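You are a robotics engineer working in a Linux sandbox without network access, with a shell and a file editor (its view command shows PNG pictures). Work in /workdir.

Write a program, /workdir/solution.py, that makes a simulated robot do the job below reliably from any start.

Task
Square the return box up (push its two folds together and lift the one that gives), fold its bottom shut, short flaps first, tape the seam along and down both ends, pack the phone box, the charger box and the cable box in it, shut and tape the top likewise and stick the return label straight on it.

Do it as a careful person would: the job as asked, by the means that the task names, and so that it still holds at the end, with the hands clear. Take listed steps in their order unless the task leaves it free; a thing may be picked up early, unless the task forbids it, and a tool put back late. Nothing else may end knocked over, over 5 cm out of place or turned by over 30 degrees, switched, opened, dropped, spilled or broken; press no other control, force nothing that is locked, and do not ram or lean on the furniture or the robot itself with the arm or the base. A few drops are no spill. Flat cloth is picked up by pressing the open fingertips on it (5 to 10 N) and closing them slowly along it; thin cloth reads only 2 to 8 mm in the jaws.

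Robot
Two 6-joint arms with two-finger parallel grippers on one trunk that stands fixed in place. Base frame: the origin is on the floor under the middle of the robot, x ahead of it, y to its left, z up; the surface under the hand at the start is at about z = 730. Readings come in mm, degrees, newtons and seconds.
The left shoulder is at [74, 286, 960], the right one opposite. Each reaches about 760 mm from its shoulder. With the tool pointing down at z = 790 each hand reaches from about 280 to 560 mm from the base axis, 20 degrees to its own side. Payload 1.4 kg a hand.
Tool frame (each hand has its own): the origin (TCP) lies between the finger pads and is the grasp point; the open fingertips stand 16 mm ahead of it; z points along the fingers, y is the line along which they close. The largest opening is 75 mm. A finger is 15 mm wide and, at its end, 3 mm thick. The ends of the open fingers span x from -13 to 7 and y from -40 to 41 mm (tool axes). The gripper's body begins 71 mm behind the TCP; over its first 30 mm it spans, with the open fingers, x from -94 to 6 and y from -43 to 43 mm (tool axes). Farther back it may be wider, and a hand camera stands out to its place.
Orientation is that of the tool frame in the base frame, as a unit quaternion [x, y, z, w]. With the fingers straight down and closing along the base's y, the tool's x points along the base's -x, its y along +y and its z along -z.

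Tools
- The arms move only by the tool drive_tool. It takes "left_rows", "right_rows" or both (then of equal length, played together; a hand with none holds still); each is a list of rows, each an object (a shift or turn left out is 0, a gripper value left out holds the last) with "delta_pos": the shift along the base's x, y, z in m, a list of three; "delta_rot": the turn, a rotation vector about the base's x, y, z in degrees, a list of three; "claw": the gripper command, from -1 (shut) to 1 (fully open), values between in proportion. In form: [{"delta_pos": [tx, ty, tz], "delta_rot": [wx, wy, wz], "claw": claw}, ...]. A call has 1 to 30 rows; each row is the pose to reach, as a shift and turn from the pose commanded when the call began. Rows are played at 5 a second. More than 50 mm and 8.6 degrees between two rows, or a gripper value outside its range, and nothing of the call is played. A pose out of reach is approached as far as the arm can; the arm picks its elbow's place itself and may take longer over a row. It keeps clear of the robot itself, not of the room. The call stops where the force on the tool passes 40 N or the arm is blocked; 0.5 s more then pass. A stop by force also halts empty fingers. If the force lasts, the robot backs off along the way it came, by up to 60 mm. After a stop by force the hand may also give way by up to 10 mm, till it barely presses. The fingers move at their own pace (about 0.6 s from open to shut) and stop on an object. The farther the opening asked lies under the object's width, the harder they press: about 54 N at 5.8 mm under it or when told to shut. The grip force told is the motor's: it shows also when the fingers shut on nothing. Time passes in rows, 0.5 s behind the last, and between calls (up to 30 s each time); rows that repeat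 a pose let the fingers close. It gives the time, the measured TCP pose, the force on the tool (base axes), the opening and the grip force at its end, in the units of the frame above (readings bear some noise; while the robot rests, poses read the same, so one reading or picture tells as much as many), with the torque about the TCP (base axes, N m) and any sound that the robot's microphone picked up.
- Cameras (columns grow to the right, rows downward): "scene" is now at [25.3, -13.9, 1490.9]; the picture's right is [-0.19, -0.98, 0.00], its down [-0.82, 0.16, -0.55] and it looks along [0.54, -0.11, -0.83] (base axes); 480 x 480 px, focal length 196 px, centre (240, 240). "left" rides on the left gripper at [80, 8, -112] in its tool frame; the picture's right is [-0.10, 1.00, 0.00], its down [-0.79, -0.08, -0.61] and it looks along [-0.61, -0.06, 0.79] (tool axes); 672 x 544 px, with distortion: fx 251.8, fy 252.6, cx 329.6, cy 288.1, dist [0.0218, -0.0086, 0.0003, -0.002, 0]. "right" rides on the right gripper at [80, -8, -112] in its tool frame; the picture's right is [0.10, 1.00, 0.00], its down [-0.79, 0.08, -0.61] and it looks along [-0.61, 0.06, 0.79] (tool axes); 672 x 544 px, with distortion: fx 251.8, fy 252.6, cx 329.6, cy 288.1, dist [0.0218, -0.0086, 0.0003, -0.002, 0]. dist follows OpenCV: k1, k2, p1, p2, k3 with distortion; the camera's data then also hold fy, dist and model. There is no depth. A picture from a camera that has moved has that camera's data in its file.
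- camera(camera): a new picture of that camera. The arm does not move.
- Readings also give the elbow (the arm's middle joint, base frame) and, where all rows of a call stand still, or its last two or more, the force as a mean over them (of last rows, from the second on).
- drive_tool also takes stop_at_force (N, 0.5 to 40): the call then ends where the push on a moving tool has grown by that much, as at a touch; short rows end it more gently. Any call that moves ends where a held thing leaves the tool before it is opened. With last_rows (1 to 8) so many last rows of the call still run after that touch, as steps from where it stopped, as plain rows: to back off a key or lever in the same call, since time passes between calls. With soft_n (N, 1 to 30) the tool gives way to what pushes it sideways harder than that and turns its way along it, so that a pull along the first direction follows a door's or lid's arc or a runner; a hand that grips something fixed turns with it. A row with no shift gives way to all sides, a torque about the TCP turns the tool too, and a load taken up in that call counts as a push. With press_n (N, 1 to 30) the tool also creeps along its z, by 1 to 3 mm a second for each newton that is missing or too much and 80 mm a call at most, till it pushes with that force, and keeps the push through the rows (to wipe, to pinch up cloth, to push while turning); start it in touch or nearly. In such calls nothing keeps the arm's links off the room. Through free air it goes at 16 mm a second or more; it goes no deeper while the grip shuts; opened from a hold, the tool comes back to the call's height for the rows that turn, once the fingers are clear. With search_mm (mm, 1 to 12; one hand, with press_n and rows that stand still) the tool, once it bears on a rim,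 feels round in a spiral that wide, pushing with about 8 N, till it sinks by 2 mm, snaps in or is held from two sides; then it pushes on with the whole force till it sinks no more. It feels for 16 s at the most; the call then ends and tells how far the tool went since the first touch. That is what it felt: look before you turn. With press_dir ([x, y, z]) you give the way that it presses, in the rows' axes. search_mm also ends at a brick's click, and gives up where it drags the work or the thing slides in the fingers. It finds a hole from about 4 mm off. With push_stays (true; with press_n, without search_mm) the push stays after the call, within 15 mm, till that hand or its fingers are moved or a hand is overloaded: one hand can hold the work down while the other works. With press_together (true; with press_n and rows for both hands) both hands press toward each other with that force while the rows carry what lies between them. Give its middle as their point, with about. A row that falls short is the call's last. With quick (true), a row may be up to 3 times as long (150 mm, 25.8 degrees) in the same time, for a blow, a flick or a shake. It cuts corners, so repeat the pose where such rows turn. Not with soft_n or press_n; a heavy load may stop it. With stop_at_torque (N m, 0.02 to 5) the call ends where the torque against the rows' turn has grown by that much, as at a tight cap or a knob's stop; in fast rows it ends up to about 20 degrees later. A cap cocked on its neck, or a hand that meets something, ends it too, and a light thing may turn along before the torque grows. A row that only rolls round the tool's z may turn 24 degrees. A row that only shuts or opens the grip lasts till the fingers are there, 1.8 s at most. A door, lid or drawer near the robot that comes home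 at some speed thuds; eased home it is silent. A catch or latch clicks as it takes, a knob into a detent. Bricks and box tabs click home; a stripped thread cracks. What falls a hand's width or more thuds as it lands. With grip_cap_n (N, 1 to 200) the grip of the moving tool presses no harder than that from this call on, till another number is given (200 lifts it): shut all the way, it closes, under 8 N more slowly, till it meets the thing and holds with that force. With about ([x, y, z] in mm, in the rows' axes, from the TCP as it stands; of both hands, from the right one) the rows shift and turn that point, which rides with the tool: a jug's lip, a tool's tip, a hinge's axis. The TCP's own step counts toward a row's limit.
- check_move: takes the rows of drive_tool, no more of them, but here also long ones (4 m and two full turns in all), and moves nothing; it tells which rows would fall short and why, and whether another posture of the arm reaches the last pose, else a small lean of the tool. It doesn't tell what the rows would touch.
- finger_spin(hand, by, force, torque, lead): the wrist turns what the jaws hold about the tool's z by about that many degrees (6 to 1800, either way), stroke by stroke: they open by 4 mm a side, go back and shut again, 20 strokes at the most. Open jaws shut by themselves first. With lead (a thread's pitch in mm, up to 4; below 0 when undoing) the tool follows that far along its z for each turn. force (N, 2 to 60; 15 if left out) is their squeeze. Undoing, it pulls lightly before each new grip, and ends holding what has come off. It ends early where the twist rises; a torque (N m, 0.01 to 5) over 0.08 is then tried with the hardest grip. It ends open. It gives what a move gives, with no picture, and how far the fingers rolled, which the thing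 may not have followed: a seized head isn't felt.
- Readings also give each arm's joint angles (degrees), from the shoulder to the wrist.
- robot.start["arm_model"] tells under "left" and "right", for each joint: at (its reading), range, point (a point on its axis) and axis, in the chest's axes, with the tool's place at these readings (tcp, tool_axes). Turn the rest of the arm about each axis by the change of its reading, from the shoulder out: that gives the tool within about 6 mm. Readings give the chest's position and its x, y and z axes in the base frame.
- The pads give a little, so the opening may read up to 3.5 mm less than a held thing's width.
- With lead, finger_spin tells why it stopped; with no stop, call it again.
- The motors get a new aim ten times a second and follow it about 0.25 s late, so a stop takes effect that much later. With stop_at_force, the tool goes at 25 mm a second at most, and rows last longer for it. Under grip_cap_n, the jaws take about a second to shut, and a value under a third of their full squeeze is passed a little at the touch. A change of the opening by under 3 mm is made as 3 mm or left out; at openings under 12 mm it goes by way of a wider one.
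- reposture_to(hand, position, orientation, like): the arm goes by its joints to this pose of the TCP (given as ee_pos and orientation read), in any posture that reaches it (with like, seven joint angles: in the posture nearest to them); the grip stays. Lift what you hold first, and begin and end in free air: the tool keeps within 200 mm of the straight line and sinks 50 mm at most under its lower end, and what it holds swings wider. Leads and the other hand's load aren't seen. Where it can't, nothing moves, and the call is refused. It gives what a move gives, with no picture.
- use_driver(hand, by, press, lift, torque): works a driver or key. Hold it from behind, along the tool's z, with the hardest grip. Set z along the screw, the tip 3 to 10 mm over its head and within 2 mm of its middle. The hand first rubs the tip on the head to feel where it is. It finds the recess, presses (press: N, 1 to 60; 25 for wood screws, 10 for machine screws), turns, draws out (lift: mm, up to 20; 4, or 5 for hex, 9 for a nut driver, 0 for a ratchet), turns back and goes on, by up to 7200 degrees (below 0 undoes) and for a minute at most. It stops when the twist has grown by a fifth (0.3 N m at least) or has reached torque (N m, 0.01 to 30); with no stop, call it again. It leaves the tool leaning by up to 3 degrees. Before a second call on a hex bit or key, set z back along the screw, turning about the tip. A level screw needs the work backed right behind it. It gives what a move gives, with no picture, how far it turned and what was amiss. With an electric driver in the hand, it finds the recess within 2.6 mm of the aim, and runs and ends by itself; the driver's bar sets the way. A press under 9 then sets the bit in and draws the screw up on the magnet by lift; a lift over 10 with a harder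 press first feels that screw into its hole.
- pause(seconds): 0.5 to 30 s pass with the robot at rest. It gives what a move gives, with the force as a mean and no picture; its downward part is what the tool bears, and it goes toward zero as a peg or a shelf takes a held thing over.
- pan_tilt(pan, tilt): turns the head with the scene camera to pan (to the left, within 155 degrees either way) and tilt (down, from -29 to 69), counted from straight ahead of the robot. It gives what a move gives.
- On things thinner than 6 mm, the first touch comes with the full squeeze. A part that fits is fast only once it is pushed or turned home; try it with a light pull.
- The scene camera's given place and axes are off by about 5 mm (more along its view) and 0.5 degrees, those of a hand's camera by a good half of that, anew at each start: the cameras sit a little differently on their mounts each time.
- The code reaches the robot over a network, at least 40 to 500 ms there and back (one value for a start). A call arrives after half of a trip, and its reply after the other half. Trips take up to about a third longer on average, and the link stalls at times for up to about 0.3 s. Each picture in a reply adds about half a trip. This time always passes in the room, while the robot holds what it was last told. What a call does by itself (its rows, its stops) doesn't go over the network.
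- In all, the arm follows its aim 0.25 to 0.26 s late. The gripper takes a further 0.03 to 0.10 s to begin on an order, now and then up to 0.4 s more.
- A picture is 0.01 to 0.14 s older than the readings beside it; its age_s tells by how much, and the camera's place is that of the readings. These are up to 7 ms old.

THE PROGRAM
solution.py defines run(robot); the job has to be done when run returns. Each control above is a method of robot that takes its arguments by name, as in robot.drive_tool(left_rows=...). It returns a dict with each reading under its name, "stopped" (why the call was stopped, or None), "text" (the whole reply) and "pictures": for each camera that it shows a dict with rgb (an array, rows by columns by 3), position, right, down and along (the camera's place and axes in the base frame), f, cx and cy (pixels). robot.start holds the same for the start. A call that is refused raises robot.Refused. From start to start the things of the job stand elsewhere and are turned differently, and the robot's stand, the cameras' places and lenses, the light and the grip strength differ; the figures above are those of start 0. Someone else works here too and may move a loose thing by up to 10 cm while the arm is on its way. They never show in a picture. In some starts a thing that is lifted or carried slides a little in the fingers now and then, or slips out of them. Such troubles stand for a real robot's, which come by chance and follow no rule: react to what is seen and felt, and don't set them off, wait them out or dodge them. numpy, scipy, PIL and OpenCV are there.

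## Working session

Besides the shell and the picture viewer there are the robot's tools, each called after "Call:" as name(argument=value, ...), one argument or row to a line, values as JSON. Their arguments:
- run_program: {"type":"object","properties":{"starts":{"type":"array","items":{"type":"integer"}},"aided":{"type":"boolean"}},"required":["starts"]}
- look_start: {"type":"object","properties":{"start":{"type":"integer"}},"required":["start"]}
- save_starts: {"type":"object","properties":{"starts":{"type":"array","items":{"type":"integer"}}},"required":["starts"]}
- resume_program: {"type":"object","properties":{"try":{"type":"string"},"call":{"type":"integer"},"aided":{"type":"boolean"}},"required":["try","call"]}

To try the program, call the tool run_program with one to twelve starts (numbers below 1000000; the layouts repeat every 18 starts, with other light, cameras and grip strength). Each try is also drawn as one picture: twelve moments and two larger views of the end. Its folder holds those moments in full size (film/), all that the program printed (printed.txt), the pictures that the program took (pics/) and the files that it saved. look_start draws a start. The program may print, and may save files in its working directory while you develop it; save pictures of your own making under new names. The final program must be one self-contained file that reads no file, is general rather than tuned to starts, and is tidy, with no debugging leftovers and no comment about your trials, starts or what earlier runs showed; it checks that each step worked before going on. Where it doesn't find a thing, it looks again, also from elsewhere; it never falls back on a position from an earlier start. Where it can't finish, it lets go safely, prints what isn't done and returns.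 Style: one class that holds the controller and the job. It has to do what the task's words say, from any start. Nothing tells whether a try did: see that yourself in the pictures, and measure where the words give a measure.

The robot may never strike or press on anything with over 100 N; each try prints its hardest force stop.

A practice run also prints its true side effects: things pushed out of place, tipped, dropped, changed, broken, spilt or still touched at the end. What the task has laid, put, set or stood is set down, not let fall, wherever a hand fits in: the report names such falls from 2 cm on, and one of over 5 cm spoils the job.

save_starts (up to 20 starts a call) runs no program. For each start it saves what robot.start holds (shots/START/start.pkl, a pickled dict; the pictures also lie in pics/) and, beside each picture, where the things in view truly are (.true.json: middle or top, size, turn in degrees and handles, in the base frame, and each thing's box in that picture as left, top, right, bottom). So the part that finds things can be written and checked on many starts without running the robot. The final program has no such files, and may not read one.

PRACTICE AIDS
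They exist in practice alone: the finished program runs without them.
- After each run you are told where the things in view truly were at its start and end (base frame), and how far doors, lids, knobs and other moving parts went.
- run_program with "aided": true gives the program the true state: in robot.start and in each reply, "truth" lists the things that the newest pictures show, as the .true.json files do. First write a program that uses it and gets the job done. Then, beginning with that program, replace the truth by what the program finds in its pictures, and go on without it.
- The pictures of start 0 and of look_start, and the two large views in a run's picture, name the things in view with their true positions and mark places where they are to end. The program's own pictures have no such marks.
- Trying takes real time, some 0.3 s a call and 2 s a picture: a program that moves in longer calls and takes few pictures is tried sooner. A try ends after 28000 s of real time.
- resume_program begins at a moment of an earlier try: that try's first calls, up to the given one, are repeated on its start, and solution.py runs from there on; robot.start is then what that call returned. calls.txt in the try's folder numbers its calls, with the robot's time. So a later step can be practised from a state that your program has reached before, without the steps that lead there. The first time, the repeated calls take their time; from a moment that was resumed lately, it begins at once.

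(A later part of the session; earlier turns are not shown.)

```bash
cd /workdir; cat src/c_ctl.py src/d_see.py
```

```text
class Packer:
    """The controller and the job. A step that goes wrong raises RuntimeError."""

    def __init__(self, robot):
        self.robot = robot
        self.now = robot.start
        self.offsets = {hand: np.zeros(6) for hand in HANDS}
        self.mounts = {camera: np.zeros(6) for camera in CAMERAS}
        self.opening = {hand: self.width(hand) for hand in HANDS}
        self.held = dict.fromkeys(HANDS)
        self.command, self.aim, self.give = {}, {}, {}
        self.things = {}
        self.homes = {}
        self.lie = Counter()
        self.table = TABLE_TOP
        self.stance = "lying"
        self.at_rest = self.surveyed = self.bottom_shut = self.sealed = self.labelled = False
        self.swivel = None
        self.elbow_room = 30
        self.heard = []
        self.lagged = Counter()
        self.trim = np.zeros(3)
        self.random = np.random.default_rng(0)

    # ------------------------------------------------------------ readings
    def width(self, hand):
        return self.now[hand + "_gripper_width"]

    def reading(self, hand):
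        return np.array(self.now[hand + "_ee_pos"], float), Rotation.from_quat(self.now[hand + "_orientation"]).as_matrix()

    def read_joints(self, hand):
        return np.delete(np.array(self.now[hand + "_joint angles"], float), 2)

    def weights(self, hand):
        held = self.held[hand]
        return [(held.centre, -held.weight * Z)] if held else []

    def base(self, hand):
        """Where an arm with these offsets must be mounted to move as this one does."""
        (read, true), _ = tool_pose(BASES[hand], ZEROED + np.outer((0, 1), self.offsets[hand]))
        return BASES[hand] + read - true + ZERO_ERROR[hand]

    def joints(self, hand):
        """The true joint angles."""
        q, aim = self.read_joints(hand), self.aim[hand]
        return q + self.offsets[hand] + flex(hand, q, self.weights(hand) + [(aim.at, -aim.push)])

    def joints_at(self, hand, spot):
        return joints_for(self.base(hand), *pose_of(spot))

    def leeway(self, hand, spot):
        """How far from their ends the joints are with the tool at the spot."""
        return joint_room(self.joints_at(hand, spot) - self.offsets[hand])

    def tool(self, hand, q=None):
        """The true pose of the TCP, now or at other joint angles."""
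        return tool_pose(self.base(hand), self.joints(hand) if q is None else q)

    def where(self, hand, at=TIP):
        position, axes = self.tool(hand)
        return position + axes @ at

    def miss(self, hand):
        """From the aim to where that point of the tool has got to."""
        return self.where(hand, self.aim[hand].at) - self.aim[hand].point

    # ------------------------------------------------------------ motion
    def rebase(self):
        """Take the arms' present poses as their commands."""
        for hand in HANDS:
            position, axes = self.reading(hand)
            try:
                self.now = self.robot.reposture_to(hand=hand, position=position.tolist(), orientation=Rotation.from_matrix(axes).as_quat().tolist(),
                                                   like=list(self.now[hand + "_joint angles"]))
            except self.robot.Refused:
                pass
            self.command[hand] = position, axes
            q = joints_for(BASES[hand], position, axes)
            self.give[hand] = self.offsets[hand] + flex(hand, q, self.weights(hand))
            self.aim[hand] = Spot(*self.tool(hand, q + self.give[hand]), TCP)

    def give_at(self, hand, spot):
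        """True joint angles less those to command, so that the soft arm holds the spot with its push."""
        q = self.joints_at(hand, spot)
        loads = self.weights(hand) + [(spot.at, -spot.push)]
        return self.offsets[hand] + flex(hand, q, loads) + np.degrees(joint_torques(hand, q, loads) / STIFFNESS)

    def go(self, step=30.0, turn=6.0, rows=1, **paths):
        """Lead one hand or both in straight lines through a spot or a list of them."""
        paths = {hand: path if isinstance(path, list) else [path] for hand, path in paths.items()}
        commands = {hand: [] for hand in paths}
        last = {hand: (self.aim[hand], self.give[hand], self.opening[hand]) for hand in paths}
        for index in range(max(map(len, paths.values()))):
            goals = {hand: path[min(index, len(path) - 1)] for hand, path in paths.items()}
            strides = np.linalg.norm([stride(last[hand][0], spot) for hand, spot in goals.items()], axis=-1)
            count = max(rows, int(np.ceil((strides / [step, turn]).max())))
            for hand, spot in goals.items():
                start, give0, opening0 = last[hand]
                way = [self.joints_at(hand, between) for between in line(start, spot, count)]
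                if np.isnan(way).any() or self.leeway(hand, spot) < -1:
                    raise RuntimeError(f"the {hand} hand cannot reach its aim")
                give, opening = self.give_at(hand, spot), opening0 if spot.opening is None else spot.opening
                for t, q in zip(np.arange(1, count + 1) / count, way):
                    commands[hand].append((*tool_pose(BASES[hand], q - give0 - t * (give - give0)), opening0 + t * (opening - opening0)))
                last[hand] = spot, give, opening
        self.play(commands)
        for hand in paths:
            self.aim[hand], self.give[hand], self.opening[hand] = last[hand]

    def play(self, commands, **options):
        """Send commanded poses and openings as rows, splitting steps that are too long for one."""
        rows = {hand: [] for hand in commands}
        for poses in zip(*commands.values()):
            before = [row[-1] if row else self.command[hand] for hand, row in rows.items()]
            steps = [(b[0] - a[0], turn_of(b[1] @ a[1].T)) for a, b in zip(before, poses)]
            count = 1 + int(max(max(np.linalg.norm(shift) / 48, np.linalg.norm(spin) / 8.3) for shift, spin in steps))
            for row, a, b, (shift, spin) in zip(rows.values(), before, poses, steps):
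                row += [(a[0] + t * shift, turned(t * spin) @ a[1], b[2]) for t in np.arange(1, count + 1) / count]
        for first in range(0, max(map(len, rows.values())), 30):
            call = {}
            for hand, row in rows.items():
                position, axes = self.command[hand]
                call[hand + "_rows"] = [{"delta_pos": ((p - position) / 1000).tolist(), "delta_rot": turn_of(a @ axes.T).tolist(),
                                         "claw": float(np.clip(2 * opening / OPEN - 1, -1, 1))} for p, a, opening in row[first:first + 30]]
                self.command[hand] = row[first:first + 30][-1][:2]
            self.now, self.at_rest = self.robot.drive_tool(**call, **options), False
            self.heard += str(self.now.get("heard", "")).replace(",", " ").split()
            trouble = self.now["stopped"] or next((key for key in self.now if "out of reach" in key), None)
            if trouble:
                for hand in HANDS:
                    if "left the tool" in trouble and hand + " hand" in trouble:
                        self.lose(hand)
                self.elbow_room += 8 * ("other arm" in self.now["text"])
                self.rebase()
                raise RuntimeError(trouble)

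    def lose(self, hand):
        """Take what the hand held to lie under it."""
        held = self.held[hand]
        if held:
            position, axes = self.tool(hand)
            self.things[held.name] = np.array([*(position + axes @ held.origin)[:2], bearing(axes @ held.axes[:, 0])])
            self.held[hand] = None

    def grip(self, hand, opening, force=200):
        """Work the fingers with the arm still, and give the width they come to."""
        self.opening[hand] = opening
        self.play({hand: [(*self.command[hand], opening)] * (3 if opening else 6)}, grip_cap_n=force)
        return self.width(hand)

    def shift(self, hand, by, **options):
        """Move straight on from the aim and stop pushing."""
        self.go(**{hand: moved(self.aim[hand], by, push=TCP, opening=None)}, **options)

    # ------------------------------------------------------------ finding a way
    def balls(self, hand, opening=None):
        balls = hand_balls(self.opening[hand] if opening is None else opening)
        return np.vstack([balls, self.held[hand].balls]) if self.held[hand] else balls

    def carried(self):
        return [held.name for held in self.held.values() if held]

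    def obstacles(self, but=()):
        return [part for name in self.things if name not in (*but, *self.carried()) for part in self.parts(name, whole=True)]

    def clearance(self, hand, q, balls, blocks):
        """Room between the arm at joint angles q (n, 6) and the blocks, the table, the trunk and the other arm."""
        mine = arm_balls(self.base(hand), q, balls)
        theirs = arm_balls(self.base(OTHER[hand]), self.joints(OTHER[hand]), self.balls(OTHER[hand]))
        return np.minimum(gap(mine, blocks + TRUNK + [TABLE_TOP]), apart(mine, theirs) - self.elbow_room)

    def route(self, hand, start, goal, balls, blocks):
        """Joint angles along the shortest way found that keeps clear of everything."""
        base, ends = self.base(hand), np.array([start, goal])
        ends_room, ends_balls = self.clearance(hand, ends, balls, blocks), arm_balls(base, ends, balls[::16])[..., :3]

        def free(q, room):
            off = np.linalg.norm(arm_balls(base, q, balls[::16])[:, None, :, :3] - ends_balls, axis=-1).max(-1)
            return self.clearance(hand, q, balls, blocks) >= np.minimum(room, (ends_room - 2 + 0.12 * off).min(-1))

        def length(a, b):
            return np.linalg.norm((b - a) * [9, 9, 7, 4.5, 3.5, 3], axis=-1)

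        def between(a, b):
            return np.linspace(a, b, 2 + int(length(a, b) / 22))

        if free(between(start, goal), 35).all():
            return ends
        lifts = [joints_for(base, p + rise * Z - back * axes[:, 2], axes) for p, axes in zip(*tool_pose(base, ends))
                 for rise, back in ((50, 0), (120, 0), (200, 0), (0, 70), (60, 70))]
        for room, spread in ((35, 1.0), (22, 1.3), (12, 1.6)):
            loose = start + self.random.uniform(-0.1, 1.1, (60, 1)).clip(0, 1) * (goal - start)
            loose += spread * self.random.normal([0, -12, -4, 0, 0, 0], [12, 12, 14, 20, 14, 18], (60, 6))
            nodes = np.vstack([lifts, loose])
            nodes = nodes[joint_room(nodes - self.offsets[hand]) > 6]
            nodes = np.vstack([ends, nodes[free(nodes, room)]])
            queue, reached = [(0.0, 0.0, (0,))], set()
            while queue:
                _, cost, way = heapq.heappop(queue)
                if way[-1] in reached or len(way) > 1 and not free(between(*nodes[list(way[-2:])]), room).all():
                    continue
                if way[-1] == 1:
                    return nodes[list(way)]
                reached.add(way[-1])
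                for i in set(range(len(nodes))) - reached:
                    further = cost + length(nodes[way[-1]], nodes[i]) + 40
                    heapq.heappush(queue, (further + length(nodes[i], goal), further, way + (i,)))
        raise RuntimeError(f"no free way for the {hand} hand")

    def travel(self, hand, spot, but=()):
        """Bring the hand to the spot through free air, round whatever is in the way."""
        if self.leeway(hand, spot) < 0:
            raise RuntimeError(f"the {hand} hand cannot reach its aim")
        opening = self.opening[hand] if spot.opening is None else spot.opening
        start, goal = self.joints_at(hand, self.aim[hand]), self.joints_at(hand, spot)
        way = self.route(hand, start, goal, self.balls(hand, max(opening, self.opening[hand])), self.obstacles(but))
        spots = []
        for a, b in zip(way, way[1:]):
            positions, axes = self.tool(hand, np.linspace(a, b, 9))
            count = 1 + int(max(np.linalg.norm(np.diff(positions, axis=0), axis=1).max() / 34,
                                np.linalg.norm(turn_of(axes[1:] @ axes[:-1].transpose(0, 2, 1)), axis=1).max() / 7) * 8)
            spots += [Spot(*self.tool(hand, a + t * (b - a)), TCP) for t in np.r_[1:count + 1, count] / count]
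        spots[-1] = spot
        self.go(step=48, turn=8.3, **{hand: spots})

    def assume(self, hand, q):
        if np.abs(self.joints(hand) - q).max() > 4:
            self.travel(hand, Spot(*self.tool(hand, q), TCP))

    def park(self, *hands):
        for hand in hands or HANDS:
            self.assume(hand, PARK)

    def watch(self, *hands):
        """Hold the hands aside with their cameras on the work."""
        for hand in hands or HANDS:
            self.assume(hand, WATCH[hand])

    def can_reach(self, hand, spots, blocks, margin=5):
        """Whether the arm can hold each of the spots, clear of its joints' ends and of the blocks."""
        base = self.base(hand)
        q = np.array([joints_for(base, *pose_of(spot)) for spot in spots])
        return (joint_room(q - self.offsets[hand]).min() > margin
                and gap(arm_balls(base, q, hand_balls(spots[0].opening)), blocks + TRUNK + [TABLE_TOP]).min() > margin - 1)

    # ------------------------------------------------------------ where things are
    def box_pose(self, state):
        """Middle and axes of the box; a lying one has its z toward the robot."""
        x, y, yaw, skew = state[:4]
        u, w = heading(yaw), heading(yaw + 90)
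        if self.stance == "lying":
            return np.array([x, y, TABLE + 4 + 70 * sin(skew)]), np.column_stack([u, Z, -w])
        return np.array([x, y, TABLE + (48 if self.bottom_shut else 116)]), np.column_stack([u, w, Z])

    def parts(self, name, whole=False, state=None):
        """The thing as blocks. Its state is x, y and yaw; the box adds its skew and the angles of its four upper flaps."""
        state = self.things[name] if state is None else state
        if name == "box":
            return placed(box_parts(state[3], state[4:], 90 * self.bottom_shut), *self.box_pose(state))
        for hand, held in self.held.items():
            if held and held.name == name:
                return placed(placed(shape(name, whole), *self.in_hand(hand, state)), *self.tool(hand))
        return placed(shape(name, whole, self.lie[name]), np.array([*state[:2], TABLE]), turned(state[2] * Z))

    def colour(self, name):
        return COLOURS["roll" if name == "gun" and self.lie[name] else name]

    def in_hand(self, hand, state=None):
        """Origin and axes of the held thing in those of the tool. Its state is how it has shifted and turned in the fingers."""
        held = self.held[hand]
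        state = self.things[held.name] if state is None else state
        turn = turned(state[3:])
        return turn @ held.origin + state[:3], turn @ held.axes

    def picture(self, camera):
        """A new view, with the arms blanked out of it."""
        if not self.at_rest:
            self.now, self.at_rest = self.robot.pause(seconds=0.6), True
< truncated lines 282-333 >
...          fit = cv2.filter2D(tone, -1, inside / inside.sum() - ring / ring.sum())
            if fit.max() > best[0]:
                best = fit.max(), np.array([*grid[np.unravel_index(fit.argmax(), fit.shape)][:2], yaw])
        return best[::-1]

    def covered(self, view, grid, blocks):
        """Where on the grid the view shows one of the blocks."""
        eye, mask = self.eye(view), np.zeros(view.tones.shape[:2], np.float32)
        for centre, axes, half in blocks:
            corners = project(view, eye, centre + (np.array(list(itertools.product((-1, 1), repeat=3))) * (half + 3)) @ axes.T)
            cv2.fillConvexPoly(mask, cv2.convexHull(np.round(corners).astype(np.int32)), 1)
        return sample(mask, project(view, eye, grid)) > 0.5

    def against_table(self, view, points):
        """The view's tones at the points, less that of the bare table."""
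        middle = np.array(list(itertools.product(range(250, 680, 15), range(-500, 200, 15), [TABLE])))
        table, tones = (sample(view.tones, project(view, self.eye(view), where)) for where in (middle, points))
        return tones - np.nanmedian(table, axis=0)

    def map_table(self, view):
        """Take the table's rim from a view of it."""
        tones = np.nan_to_num(self.against_table(view, GRID + TABLE * Z), nan=9)
        bare = (np.abs(tones[..., 0] - tones[..., 1]) < 0.07) & (np.abs(tones[..., 2]) < 0.35)
        _, labels, stats, _ = cv2.connectedComponentsWithStats(cv2.morphologyEx(bare.astype(np.uint8), cv2.MORPH_OPEN, np.ones((5, 5))))
        points = GRID[labels == 1 + stats[1:, cv2.CC_STAT_AREA].argmax()]
        centre, size, yaw = cv2.minAreaRect(points[:, :2].astype(np.float32))
        self.table = block((*centre, TABLE), (size[0] - 24, size[1] - 24, 0), turned(yaw * Z))

    def seek(self, name, views, reach, swing):
        """Move a thing to where, within reach and swing of its place, its outline fits the views best."""
        state, step = self.things[name], max(reach / 8, 3.0)
        shifts = np.array(list(itertools.product(*[np.arange(-reach, reach + 1, step)] * 2, [0])))
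        turns, middle = np.linspace(-swing, swing, 2 * int(swing / 5) + 3), np.array([*state[:2], 0])
        score = np.zeros((len(turns), len(shifts))) - 0.5 * np.linalg.norm(shifts, axis=1) / reach - 0.5 * np.abs(turns[:, None]) / swing
        for view in views:
            marks, eye = self.marks(name, view, 5 if view.camera == "scene" else 20), self.eye(view)
            pairs = (marks.points + np.array([-1, 1])[:, None, None] * (step + 2) * marks.out)[:, marks.outer] - middle
            for row, turn in zip(score, turns):
                inner, outer = project(view, eye, (pairs @ turned(turn * Z).T + middle)[:, None] + shifts[:, None])
                row += np.nan_to_num(contrast(view, self.colour(name), inner, outer), nan=0.25).sum(1)
        turn, shift = np.unravel_index(score.argmax(), score.shape)
        state[:3] += *shifts[shift, :2], turns[turn]
        return score.max()

    def align(self, view, names):
        """Turn the view's camera till the things' outlines fit it."""
        for span, step in ((7, 1.4), (1.4, 0.7)):
            (position, axes), nods = self.eye(view), np.arange(-span, span + 0.1, step)
            turns = np.array(list(itertools.product(nods, nods, np.linspace(-0.7, 0.7, 5) * span)))
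            score = -0.1 * np.linalg.norm(turns, axis=1)
            for name in names:
                marks = self.marks(name, view, 12)
                wide = np.radians(step) * np.linalg.norm(marks.points - position, axis=1, keepdims=True) * marks.out
                inner, outer = (project(view, (position, axes @ turned(turns)), marks.points + side * wide) for side in (-1, 1))
                score += np.nan_to_num(contrast(view, self.colour(name), inner, outer), nan=0.25).sum(1)
            view.nudge[3:] += turns[score.argmax()]

    def mount_from_fingers(self, views):
        """What is known of a hand camera's mount, as mean and spread, from where it sees the open fingertips."""
        view, equations = views[0], []
        backdrop = np.sort([view.rgb[..., 1] for view in views], axis=0)[-2:].mean(0)
        for side in (-1, 1):
            tip = np.array([6.2, 38.5 * side, 15.5])
            guess = project(view, (view.position, view.axes), tip)
            patch = cv2.resize(cv2.getRectSubPix(backdrop, (35, 35), guess.tolist()), None, fx=4, fy=4, interpolation=cv2.INTER_CUBIC)
            rows, columns = np.nonzero(patch <= np.percentile(patch, (3, 60)).mean())
            apex = guess + (np.array([columns[rows < rows.min() + 5].mean(), rows.min()]) - 69.5) / 4
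            across = np.c_[np.eye(2), (view.centre - apex) / view.focal]
            equations += list(np.c_[across, across @ ((tip - view.position) @ view.axes)])
        equations = np.array(equations)
        shift, miss = np.linalg.lstsq(equations[:, :3], equations[:, 3], rcond=None)[:2]
        if miss.sum() > 1.5 or np.abs(shift).max() > 15:
            return np.zeros(6), np.array([2.5, 2.5, 5, 0.25, 0.25, 0.25])
        return np.r_[shift, 0, 0, 0], np.array([0.7, 0.7, 1.2, 0.25, 0.25, 0.25])

    def fit(self, views, spreads, reaches, calibrate=None):
        """Adjust the things, within the spreads given for their states, till their outlines lie on the views' edges.

        With calibrate (mean and spread of each camera's mount), the arms' offsets and the cameras' mounts are adjusted too.
        Gives, for each thing and view, the number of outline points that lie on an edge and the number in sight.
        """
        unknown = {name: (self.things[name], self.things[name].copy(), np.array(spread, float)) for name, spread in spreads.items()}
        for index, view in enumerate(views):
            sway = [0.5, 0.5, 0.5, 0.05, 0.05, 0.05] if view.camera == "scene" else [1.2, 1.2, 1.2 if len(views) > 1 else 5, 0.25, 0.25, 0.25]
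            unknown[index] = view.nudge, np.zeros(6), np.array(sway)
            if calibrate:
                unknown["mount", view.camera] = self.mounts[view.camera], *calibrate[view.camera]
            if calibrate and view.camera in HANDS:
                unknown["offset", view.camera] = self.offsets[view.camera], *OFFSETS
        ends = np.cumsum([len(value) for value, _, _ in unknown.values()])
        slots = {key: slice(end - len(unknown[key][0]), end) for key, end in zip(unknown, ends)}

        def varied(key, function):
            value, results = unknown[key][0], []
            for i in range(len(value)):
                value[i] += 0.01
                results.append(function())
                value[i] -= 0.01
            return results

        for reach in reaches:
            rows, misses, weights, tally = [], [], [], {name: np.zeros((len(views), 2)) for name in spreads}
            shapes = {name: (self.parts(name), varied(name, lambda: self.parts(name))) for name in spreads}
            for index, view in enumerate(views):
                eye, span = self.eye(view), max(1.5, reach / 2) if view.camera == "scene" else reach
                eyes = {key: varied(key, lambda: self.eye(view)) for key in (index, ("mount", view.camera), ("offset", view.camera)) if key in unknown}
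                for name, (parts, others) in shapes.items():
                    marks = self.marks(name, view, 3 if view.camera == "scene" else 6)
                    pixels = project(view, eye, marks.points)
                    normals = project(view, eye, marks.points + marks.out) - pixels
                    tangents = project(view, eye, marks.points + np.cross(marks.out, marks.points - eye[0]) / 300) - pixels
                    tangents /= np.linalg.norm(tangents, axis=1, keepdims=True) + 1e-9
                    normals -= tangents * (normals * tangents).sum(1, keepdims=True)
                    normals /= np.linalg.norm(normals, axis=1, keepdims=True) + 1e-9
                    miss, clear = find_edges(view, self.colour(name), pixels, normals, marks.outer, span)
                    tally[name][index] = ((clear > 0.3) & (np.abs(miss) < 1.5) & marks.outer).sum(), (~np.isnan(clear) & marks.outer).sum()
                    row = np.zeros((len(pixels), ends[-1]))
                    changed = {key: [project(view, other, marks.points) for other in eyes[key]] for key in eyes}
                    changed[name] = [project(view, eye, points_of(marks, other)) for other in others]
                    for key, results in changed.items():
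                        row[:, slots[key]] = ((np.array(results) - pixels) * normals).sum(-1).T / 0.01
                    use = clear > 0.1
                    rows, misses, weights = rows + [row[use]], misses + [np.c_[miss, np.full(len(miss), span)][use]], weights + [clear[use]]
            rows, (misses, spans), weights = np.vstack(rows), np.vstack(misses).T, np.concatenate(weights)
            off, spread = (np.concatenate([part(*entry) for entry in unknown.values()]) for part in (lambda v, m, s: v - m, lambda v, m, s: s))
            change, loose = np.zeros(ends[-1]), np.zeros(ends[-1])
            for index in range(len(views)):
                loose[slots[index]] = 0.1
            for scale in (2, 1, 0.5, 0.3, 0.3):
                trust = 0.3 * weights / (1 + ((misses - rows @ change) / (scale * spans)) ** 2) ** 2
                firm = 1 / (spread ** 2 + loose * (off + change) ** 2 + 1e-8)
                change = np.linalg.solve(rows.T @ (rows * trust[:, None]) + np.diag(firm), rows.T @ (trust * misses) - firm * off)
            for key, (value, _, _) in unknown.items():
                value += change[slots[key]]
        return tally

    def discover(self, name, view):
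        """Look for a thing all over the table in one view; tell whether it was found."""
        state, fit = self.find(name, view)
        if fit > 0.45:
            self.things[name] = np.r_[state, 2, 0, 0, 0, 0] if name == "box" else state
            self.seek(name, [view], 12, 90 if name == "charger" else 12)
        return fit > 0.45

    def find_leaflet(self, view):
        trials = []
        for place in itertools.product((600, 800), (-400, -200, 0, 200)):
            self.things["leaflet"] = np.array([*place, -90.0])
            self.seek("leaflet", [view], 110, 15)
            trials.append((self.seek("leaflet", [view], 30, 6), self.things["leaflet"]))
        self.things["leaflet"] = max(trials, key=lambda trial: trial[0])[1]

    def face_carton(self, views):
        """Turn the flat carton's yaw, if need be, so that the slots between its upper flaps lie left of its middle."""
        state = self.things["box"]
        local = np.array(list(itertools.product((-25, 25), np.arange(-12, 13), np.r_[-108:-55:4, 56:109:4])))
        points = np.c_[local[:, 0] + local[:, 1], local[:, 2], np.full(len(local), 9)] @ turned(state[2] * Z).T + [*state[:2], TABLE]
        light = np.ma.masked_invalid([sample(view.tones, project(view, self.eye(view), points))[:, 2] for view in views])
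        lines = light.reshape(len(views), 2, 25, -1).mean(-1)
        if (lines.mean(-1) - lines.min(-1)).sum(0).argmax():
            state[2] = wrap(state[2] + 180)

    def calibrate(self, views):
        """Fit the arms' offsets, the cameras' mounts and the things' places to views from many postures."""
        mounts = {hand: self.mount_from_fingers([view for view in views if view.camera == hand]) for hand in HANDS}
        mounts["scene"] = np.zeros(6), np.array([2, 2, 4, 0.2, 0.2, 0.2])
        spreads = {name: np.pad([15, 15, 6], (0, len(state) - 3)) for name, state in self.things.items()}
        self.fit(views[:1], spreads, (6, 4, 3))
        for reaches in ((12, 8, 5, 3), (5, 3, 2, 2)):
            for view in views[1:]:
                view.nudge[:] = 0
                self.align(view, [name for name in self.things if name not in ("gun", "leaflet")])
            tally = self.fit(views, spreads, reaches, mounts)
        return tally

    def survey(self):
        """Find everything, and learn from the same pictures where the hands and cameras truly are."""
        self.rebase()
        self.things.clear()
        self.park()
        self.now = self.robot.pan_tilt(pan=-12, tilt=58)
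        views = [self.picture("scene")]
        self.map_table(views[0])
        self.find_leaflet(views[0])
        missing = [name for name in ("box", "gun", "label", "charger", "cable", "phone") if not self.discover(name, views[0])]
        for hand in HANDS:
            for q in SURVEY:
                self.assume(hand, q)
                views.append(self.picture(hand))
            self.park(hand)
        self.calibrate(views)
        for name in missing:
            if not any(self.discover(name, view) and self.measure(name, views, 20, 12) > FITS for view in views):
                raise RuntimeError(f"the {name} is nowhere to be seen")
        self.face_carton(views)
        self.surveyed = True

    def measure(self, name, views, reach, swing):
        """Fit a thing to the views from within reach and swing of its place; give the share of its outline that they bear out."""
        spread, spans = [12, 12, 8], (8, 5, 3, 2)
        if name in self.carried():
            spread, spans = np.array([5, 1, 4, 1, 3, 1]) * reach / 24, (reach / 2, reach / 3, reach / 5, *spans)
        elif name == "box":
            stiff = self.sealed or self.things[name][3] < 10
            spread += [0 if stiff or self.bottom_shut else 8] + [0 if stiff else 10] * 4
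        for view in views:
            view.nudge[:] = 0
        while reach > 15 and name not in self.carried():
            self.seek(name, views, reach, swing)
            reach, swing = reach / 5, swing / 5
        on_edge, in_sight = self.fit(views, {name: spread}, spans)[name].sum(0)
        self.share = on_edge / max(in_sight, 20), in_sight
        return on_edge / max(in_sight, 20)

    def look(self, name, cameras=CAMERAS):
        """Find a thing again, where it should be or farther off; give how far that is from where it should be."""
        expected, lie, views = self.things[name], self.lie[name], [self.picture(camera) for camera in cameras]
        others = [] if name in self.carried() else [other for other in LIES.get(name, ()) if other != lie]
        fits = [(FITS, lie, expected)]
        for self.lie[name], reach, swing in [(lie, 24, 12)] + [(other, 130, 90) for other in (lie, *others)]:
            self.things[name] = expected.copy()
            fits.append((self.measure(name, views, reach, swing) - 0.04 * (self.lie[name] != lie), self.lie[name], self.things[name]))
            if fits[-1][0] > (0.85 if name in ITEMS else FITS):
                break
        _, self.lie[name], self.things[name] = max(fits, key=lambda fit: fit[0])
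        if self.things[name] is expected:
            raise RuntimeError(f"the {name} is not where it should be")
        return np.linalg.norm(self.things[name][:3] - expected[:3]) + 100 * (self.lie[name] != lie)
```

```bash
cd /workdir; sed -n 30,92p src/d_see.py; echo -------; cat src/e_hand.py
```

```text
    def picture(self, camera):
        """A new view, with the arms blanked out of it."""
        if not self.at_rest:
            self.now, self.at_rest = self.robot.pause(seconds=0.6), True
        shot = self.robot.camera(camera=camera)["pictures"][camera]
        left, _, right = np.linalg.svd(np.column_stack([shot["right"], shot["down"], shot["along"]]))
        rgb = cv2.GaussianBlur(np.asarray(shot["rgb"], np.float32), (0, 0), 0.7)
        view = SimpleNamespace(camera=camera, position=np.array(shot["position"], float), axes=left @ right, nudge=np.zeros(6), rgb=rgb,
                               focal=np.array([shot["f"], shot.get("fy", shot["f"])]), centre=np.array([shot["cx"], shot["cy"]]),
                               dist=shot.get("dist", np.zeros(5)))
        if camera in HANDS:
            position, axes = tool_pose(BASES[camera], self.read_joints(camera))
            view.position, view.axes = (view.position - position) @ axes, axes.T @ view.axes
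            view.joints = self.joints(camera) - self.offsets[camera]
        red, green, blue = np.log(rgb + 3).transpose(2, 0, 1)
        view.tones = np.dstack([red - green, blue - green, green])
        eye, hidden = self.eye(view), np.zeros(green.shape, np.uint8)
        for hand in HANDS:
            balls = arm_balls(self.base(hand), self.joints(hand), hand_balls(self.width(hand)))
            depths = (balls[:, :3] - eye[0]) @ eye[1][:, 2]
            for pixel, depth, radius in zip(project(view, eye, balls[:, :3]), depths, balls[:, 3] + (8 if hand == camera else 16)):
                if depth > radius + 15:
                    cv2.circle(hidden, pixel.astype(int), int(shot["f"] * radius / depth), 1, -1)
        view.tones[hidden > 0] = np.nan
        return view

    def eye(self, view):
        """The camera's place and axes, as far as they are known."""
        error = self.mounts[view.camera] + view.nudge
        position, axes = view.position + view.axes @ error[:3], view.axes @ turned(error[3:])
        if view.camera not in HANDS:
            return position, axes
        tcp, tool = self.tool(view.camera, view.joints + self.offsets[view.camera])
        return tcp + tool @ position, tool @ axes

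    def marks(self, name, view, spacing):
        others = [part for other in self.things if other not in (name, "sticker") for part in self.parts(other, whole=True)]
        return outline(self.parts(name), others, self.eye(view)[0], spacing / view.focal[0])

    def find(self, name, view, but=()):
        """Search the whole table for a thing that lies on it; its best place, and how well that fits."""
        flat = self.parts(name, state=np.r_[0, 0, 0, 2, np.zeros(4)])
        height = max(centre[2] for centre, _, _ in flat)
        flat = [(centre * [1, 1, 0], axes, half + 30 * np.abs(axes[2])) for centre, axes, half in flat]
        grid = GRID + height * Z
        tones = self.against_table(view, grid)
        free = self.covered(view, grid, [self.table]) & ~self.covered(view, grid, self.obstacles(but=[name, *but]))
        tone = np.nan_to_num(np.clip(tones @ self.colour(name), -0.5 * (name == "label"), 1)) * free
        tone = cv2.morphologyEx(tone, cv2.MORPH_CLOSE, np.ones((5, 5) if name == "phone" else (3, 3)))
        size = 4 * int(max(np.linalg.norm(centre) + half[:2].max() for centre, _, half in flat) / 4) + 60
        patch = np.stack(np.meshgrid(*[np.arange(-size, size + 1, 4.0)] * 2, 0, 0, indexing="ij"), -1)[:, :, 0]
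        best = -np.inf, None
        for yaw in np.arange(-180, 180 if name == "gun" else 0, 7.5):
            away = gap(patch, placed(flat, TCP, turned(yaw * Z)))
            inside, ring = away < 0, (away > 10) & (away < 30)
            fit = cv2.filter2D(tone, -1, inside / inside.sum() - ring / ring.sum())
            if fit.max() > best[0]:
                best = fit.max(), np.array([*grid[np.unravel_index(fit.argmax(), fit.shape)][:2], yaw])
        return best[::-1]

    def covered(self, view, grid, blocks):
        """Where on the grid the view shows one of the blocks."""
-------

    # ------------------------------------------------------------ moving things about
    def take(self, name, choose):
        """Grip a thing with the hand and the grasp, in the thing's own axes, that choose() gives; give these two."""
        lie = self.lie[name]
        for _ in range(3):
            if self.lie[name] != lie:
                raise RuntimeError(f"the {name} has tipped over")
            hand, grasp = choose()
            self.travel(hand, above(on(self.things[name], grasp), HOVER))
            if self.look(name, [hand]) < 15 and self.can_take(hand, name, grasp, margin=1):
                break
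        else:
            raise RuntimeError(f"the {name} does not stay in its place")
        spot = on(self.things[name], grasp)
        self.go(step=20, **{hand: [above(spot, 35), spot]})
        width, force, weight, centre = GRIPS[name]
        if abs(self.grip(hand, 0, force) - width) > 4:
            raise RuntimeError(f"the fingers missed the {name}")
        position, axes = pose_of(grasp)
        origin = -(position + self.miss(hand)[2] * Z) @ axes
        balls = balls_of(placed(shape(name, whole=True), origin, axes.T))
        self.held[hand] = SimpleNamespace(name=name, origin=origin, axes=axes.T, weight=weight, centre=origin + centre @ axes,
                                          balls=balls, opening=grasp.opening, source=self.things[name])
        self.homes.setdefault(name, self.things[name])
        self.things[name] = np.zeros(6)
        return hand, grasp

    def holding(self, hand, state, height=TABLE):
        """The spot at which the held thing has this state."""
        origin, axes = self.in_hand(hand)
        return on(state, Spot(TCP, axes.T, origin), height)

    def lower(self, hand, state, height=TABLE, opening=None):
        """From above its place, set the held thing down and let go of it."""
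        held, spot = self.held[hand], self.holding(hand, state, height)
        self.go(step=25, **{hand: above(spot, 20)})
        self.go(step=8, **{hand: above(spot, 2)})
        self.held[hand], self.things[held.name] = None, np.array(state[:3], float)
        self.go(rows=3, **{hand: spot})
        self.grip(hand, opening or held.opening)

    def carry(self, hand, state, rise):
        """Lift the held thing, bring it to another place on the table and leave it there."""
        self.shift(hand, rise * Z, step=15, rows=3)
        goal = above(self.holding(hand, state), rise)
        way = np.array([self.joints_at(hand, spot) for spot in line(self.aim[hand], goal, 20)])
        if joint_room(way - self.offsets[hand]).min() > 3 and self.clearance(hand, way, self.balls(hand), self.obstacles()).min() > 12:
            self.go(**{hand: goal})
        else:
            self.travel(hand, goal)
        self.lower(hand, state)
        self.shift(hand, HOVER * Z)

    def can_take(self, hand, name, grasp, state=None, more=(), margin=5):
        spot = on(self.things[name] if state is None else state, grasp)
        return self.can_reach(hand, [spot, above(spot, HOVER)], [*self.obstacles(but=[name]), *more], margin)

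    def room_round(self, name, states):
        """The least gap between a thing, at any of these states, and the others."""
        return gap(np.array([balls_of(self.parts(name, True, state)) for state in states]), self.obstacles(but=[name])).min()

    def weight(self, name):
        return GRIPS[name][2] if name in GRIPS else 1.2 + sum(self.weight(item) for item in ITEMS if item not in self.things)

    def slide(self, name, goal, slack):
        """Slide a thing to within the slack (mm, degrees) of a goal (x, y, yaw)."""
        for _ in range(8):
            if near(self.things[name], goal, slack):
                return
            self.stroke(name, goal, turn=slack[1] < 180)
        raise RuntimeError(f"the {name} does not slide to its place")

    def stroke(self, name, goal, turn=False):
        """Slide a thing toward a goal under pressing fingertips. Where it has stayed behind before, they press harder."""
        def tips(state, rise=0, push=TCP):
            return {hand: moved(riding(state, touch), rise * Z, push=push) for hand, touch in touches.items()}

        touches, way = self.plan_slide(name, goal, turn)
        press, drag = 2.5 + 1.7 * self.weight(name) + 2.5 * min(self.lagged[name], 3), 1 + self.weight(name)
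        self.park(*(hand for hand in HANDS if hand not in touches))
        for hand, spot in tips(way[0], 60).items():
            self.travel(hand, spot)
        if self.look(name, ["scene", *touches]) > 15:
            return
        way += np.linspace(1, 0, len(way))[:, None] * (self.things[name][:3] - way[0])
        self.go(step=20, **tips(way[0], 4))
        self.go(rows=4, **tips(way[0], 0, -press * Z))
        paths = {hand: [tips(state)[hand] for state in way] for hand in touches}
        self.go(step=14, **{hand: [b._replace(push=drag * unit(b.point - a.point) - press * Z) for a, b in zip(path, path[1:])]
                            for hand, path in paths.items()})
        for _ in range(3):
            short = {hand: (path[-1].point - self.where(hand)) * [1, 1, 0] for hand, path in paths.items()}
            self.note("slid", *short.values())
            if np.abs([*short.values()]).max() > 3:
                self.go(rows=3, **{hand: moved(self.aim[hand], short[hand]) for hand in touches})
        self.things[name][:3] = way[-1]
        self.go(rows=3, **tips(way[-1], 2))
        self.go(**tips(way[-1], 60))
        self.look(name, ["scene", *touches])
        self.lagged[name] = (self.lagged[name] + 1) * (np.linalg.norm(self.things[name][:2] - way[-1, :2]) > 0.3 * np.linalg.norm(way[0, :2] - way[-1, :2]) + 8)

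    def plan_slide(self, name, goal, turn):
        """Fingertips on the thing (two turn it, one only draws it along) and a free way toward the goal."""
        state, blocks = self.things[name], self.obstacles(but=[name])
        start, goal = state[:3], np.array([*goal[:2], state[2] + np.clip(wrap(goal[2] - state[2]), -50, 50)])
        top, across = balls_of(self.parts(name, whole=True))[:, 2].max() - TABLE + 2 * (name == "box"), 95 * heading(90 - (start[2] + goal[2]) / 2)
        plans = [({"left": across, "right": -across}, goal, 17)] * turn
        plans += [({hand: TCP}, np.r_[goal[:2], start[2]], count) for count in (17, 9) for hand in HANDS[::1 if goal[1] > 0 else -1]]

        def room(way):
            return min(20, self.room_round(name, [np.r_[step, state[3:]] for step in way]))

        def fingers(hand, point, way, tilts):
            out = heading(bearing(way[len(way) // 2, :2] + turned(way[len(way) // 2, 2] * Z)[:2] @ point - BASES[hand][:2]))
            touches = (Spot(point + top * Z, turned(aside * out) @ frame(sin(lean) * out - cos(lean) * Z, -out) @ turned(roll * Z), opening=0)
                       for lean, aside, roll in tilts)
            return next((touch for touch in touches if self.can_reach(hand, [above(riding(step, touch), rise) for step in way[::4] for rise in (0, 60)], blocks)), None)

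        upright = [(lean, 0, 0) for lean in (8, 0, -10, 15, 22)]
        tilted = sorted(itertools.product((0, 15, 30, 40, 50, 56, 64, 72), (0, -20, 20, -40, 40), (0, -45, 45, -90, 90)), key=lambda tilt: np.abs(tilt) @ [1, 1, 0.2])
        for tilts, (points, end, count) in itertools.product((upright, tilted), plans):
            way = max(((np.linspace(start, end, 17) + np.outer(sin(np.linspace(0, 180, 17)), [*bulge, 0]))[:count]
                       for bulge in sorted(itertools.product(range(-90, 91, 30), repeat=2), key=np.linalg.norm)), key=lambda way: room(way[2:]))
            touches = {hand: fingers(hand, point, way, tilts) for hand, point in points.items()}
            if all(touches.values()) and room(way[2:]) > min(15, room([start])):
                arms = [[arm_balls(self.base(hand), self.joints_at(hand, riding(step, touch)), hand_balls(0)) for hand, touch in touches.items()] for step in way[::4]]
                if len(touches) == 1 or min(apart(*pair) for pair in arms) > self.elbow_room + 12:
                    return touches, way
        raise RuntimeError(f"no hand can slide the {name}")

    # ------------------------------------------------------------ making room
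    def packing_grasp(self, name, place=None):
        """The left hand's grasp with which an item fits into the box, if the hand can take it so where it lies, or with ease at a place."""
        pitch, off = PACKING[name][:2]
        grasps = [item_grasp(name, flip, pitch, 0, off) for flip in (0, 180)]
        open_box = block((*FILLING[:2], TABLE + 80), (226, 176, 160), turned(FILLING[2] * Z))
        more, margin = ([], 3) if place is None else ([open_box], 5)
        return next((grasp for grasp in grasps if not self.lie[name] and self.can_take("left", name, grasp, place, more, margin)), None)

    def lies_aside(self, name, place=None):
        """Whether an item is out of the way and can be packed from where it lies, or from a place."""
        return balls_of(self.parts(name, True, place))[:, 1].min() > ASIDE - 10 * (place is None) and self.packing_grasp(name, place)

    def plan_aside(self, name):
        """A grasp of the left hand and a place for the item beside the work, or None."""
        options = sorted(itertools.product((0, 180), range(-55, 56, 5), (0, -8, 8, -16, 16), (0, -12, 12, -24, 24)),
                         key=lambda option: np.abs(option) @ [0, 1, 5, 0.7])
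        _, width, height = ITEMS[name]
        grasps = (item_grasp(name, *option) for option in options)
        grasps = (grasp for grasp in grasps if grasp.point[2] + abs(grasp.axes[2, 1]) * width / 2 < height - 11)
        places = sorted(itertools.product(range(330, 561, 15), range(ASIDE + 25, 420, 15), range(0, 360, 30)),
                        key=lambda place: np.hypot(place[0] - 330, 2 * (place[1] - ASIDE)))
        places = [np.array(place) for place in places if gap(np.array([[*place[:2], TABLE, 0]]), [self.table]) < 1]
        for grasp in itertools.islice((grasp for grasp in grasps if self.can_take("left", name, grasp)), 0, 200, 20):
            for place in places:
                if self.can_take("left", name, grasp, place) and self.room_round(name, [place]) > 32 and self.lies_aside(name, place):
                    return grasp, place

    def set_aside(self, name):
        """Put an item where it is out of the way and can be packed from; tell whether the left hand could."""
        plan = self.plan_aside(name)

        def choose():
            nonlocal plan
            if not self.can_take("left", name, plan[0]):
                plan = self.plan_aside(name)
            if not plan:
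                raise RuntimeError(f"the {name} is out of reach")
            return "left", plan[0]

        if plan:
            self.take(name, choose)
            self.carry("left", plan[1], 50)
            self.look(name, ["left"])
        return bool(plan)

    def bring_near(self, name):
        """Slide an item to where the left hand can take it."""
        state = self.things[name]
        shifts = sorted(itertools.product(range(-160, 161, 20), range(-160, 161, 20), [0]), key=np.linalg.norm)
        grasps = [item_grasp(name, flip, pitch, 0, 0) for flip in (0, 180) for pitch in (-15, 0, 15)]
        for goal in state + shifts:
            if self.room_round(name, [goal]) > 25 and any(self.can_take("left", name, grasp, goal) for grasp in grasps):
                self.stroke(name, goal)
                return self.park("right")
        raise RuntimeError(f"there is no room to bring the {name} to")

    def topple(self, name):
        """Draw the top of an item that stands on a side or an end to where there is room, so that it comes to lie flat."""
        def room(goal):
            return min(40, self.room_round(name, [goal])) - 2 * max(0, gap(np.array([[*goal[:2], TABLE, 15]]), [self.table]) + 15)

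        state = self.things[name]
        self.stroke(name, max((state + 50 * heading(state[2] + side) for side in (-90, 90)), key=room))

    def clear_table(self):
        """Put the items that are still to be packed aside."""
        for _ in range(12):
            strays = sorted((name for name in ITEMS if name in self.things and not self.lies_aside(name)), key=lambda name: -self.lie[name])
            if not strays:
                return
            if self.lie[strays[0]]:
                self.topple(strays[0])
            elif not any(self.set_aside(name) for name in strays):
                self.bring_near(strays[0])
        raise RuntimeError("the items are still in the way")

    def plan_gun(self, goal):
        """A grasp of the right hand and the place, at the goal or on the way to it, to which it can carry the tape gun; or None."""
        state = self.things["gun"]
        options = sorted(itertools.product(range(-60, -130, -12), range(-15, -46, -5), (0, -6, 6, -12, 12)), key=lambda option: np.abs(option) @ [1, 0.4, 2])
        grasps = [gun_grasp(-48, 0, pitch, 0) for pitch in (12, 0, 24)] + [gun_grasp(along, 180, pitch, lean) for along, pitch, lean in options]
        grasps = [grasp for grasp in grasps if self.can_take("right", "gun", grasp)]
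        ends = [state + part * np.r_[goal[:2] - state[:2], wrap(goal[2] - state[2])] for part in (1, 0.85, 0.7, 0.5)]
        return next(((grasp, end) for end in ends for grasp in grasps if self.can_take("right", "gun", grasp, end)), None)

    def turn_gun_over(self):
        """Hang the overturned tape gun from its handle's end, which turns between the pads, and lay it down the other way."""
        def reachable(state, spots):
            return self.can_reach("right", [on(state, spot) for spot in (*spots, above(spots[0], HOVER))], self.obstacles(but=["gun"]))

        def choose():
            nonlocal up, down, goal
            for pitch, ahead, flip in itertools.product((0, -12, 12, -24, 24), (0, 100, 200, 290, -100), (0, 180)):
                up, down, goal = hoisting(flip, pitch, ahead, 1), hoisting(180 - flip, LAID[flip][0], 290, 0), LAID[flip][1]
                if reachable(self.things["gun"], up):
                    return "right", up[0]
            raise RuntimeError("the overturned tape gun is out of reach")

        up = down = goal = None
        self.take("gun", choose)
        state = self.things["gun"] = self.held["right"].source
        self.held["right"] = None
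        self.grip("right", 0, 20)
        self.go(step=15, right=[on(state, spot) for spot in up[1:]])
        self.note("hung")
        self.travel("right", on(goal, down[-1]), but=["gun"])
        self.note("hung")
        self.go(step=12, right=[on(goal, spot)._replace(opening=0) for spot in down[::-1]])
        self.note("down")
        self.things["gun"], self.lie["gun"] = goal.copy(), 0
        self.grip("right", down[0].opening)
        self.shift("right", HOVER * Z)
        self.look("gun", ["scene", "right"])

    def move_gun(self, goal, slack):
        """Move the tape gun to within the slack (mm, degrees) of a goal, in one go or more."""
        def choose():
            nonlocal plan
            plan = self.plan_gun(goal)
            if not plan:
                raise RuntimeError("the tape gun is out of reach")
            return "right", plan[0]

        for _ in range(8):
            if self.lie["gun"]:
                self.slide("gun", GUN_STAND, (50, 180))
                self.turn_gun_over()
                continue
            if near(self.things["gun"], goal, slack):
                return
            plan = self.plan_gun(goal)
            if plan:
                self.take("gun", choose)
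                self.carry("right", plan[1], 22)
                self.look("gun", ["right"])
            else:
                self.homes.setdefault("gun", self.things["gun"].copy())
                self.stroke("gun", goal)
        raise RuntimeError("the tape gun is not in its place")
```

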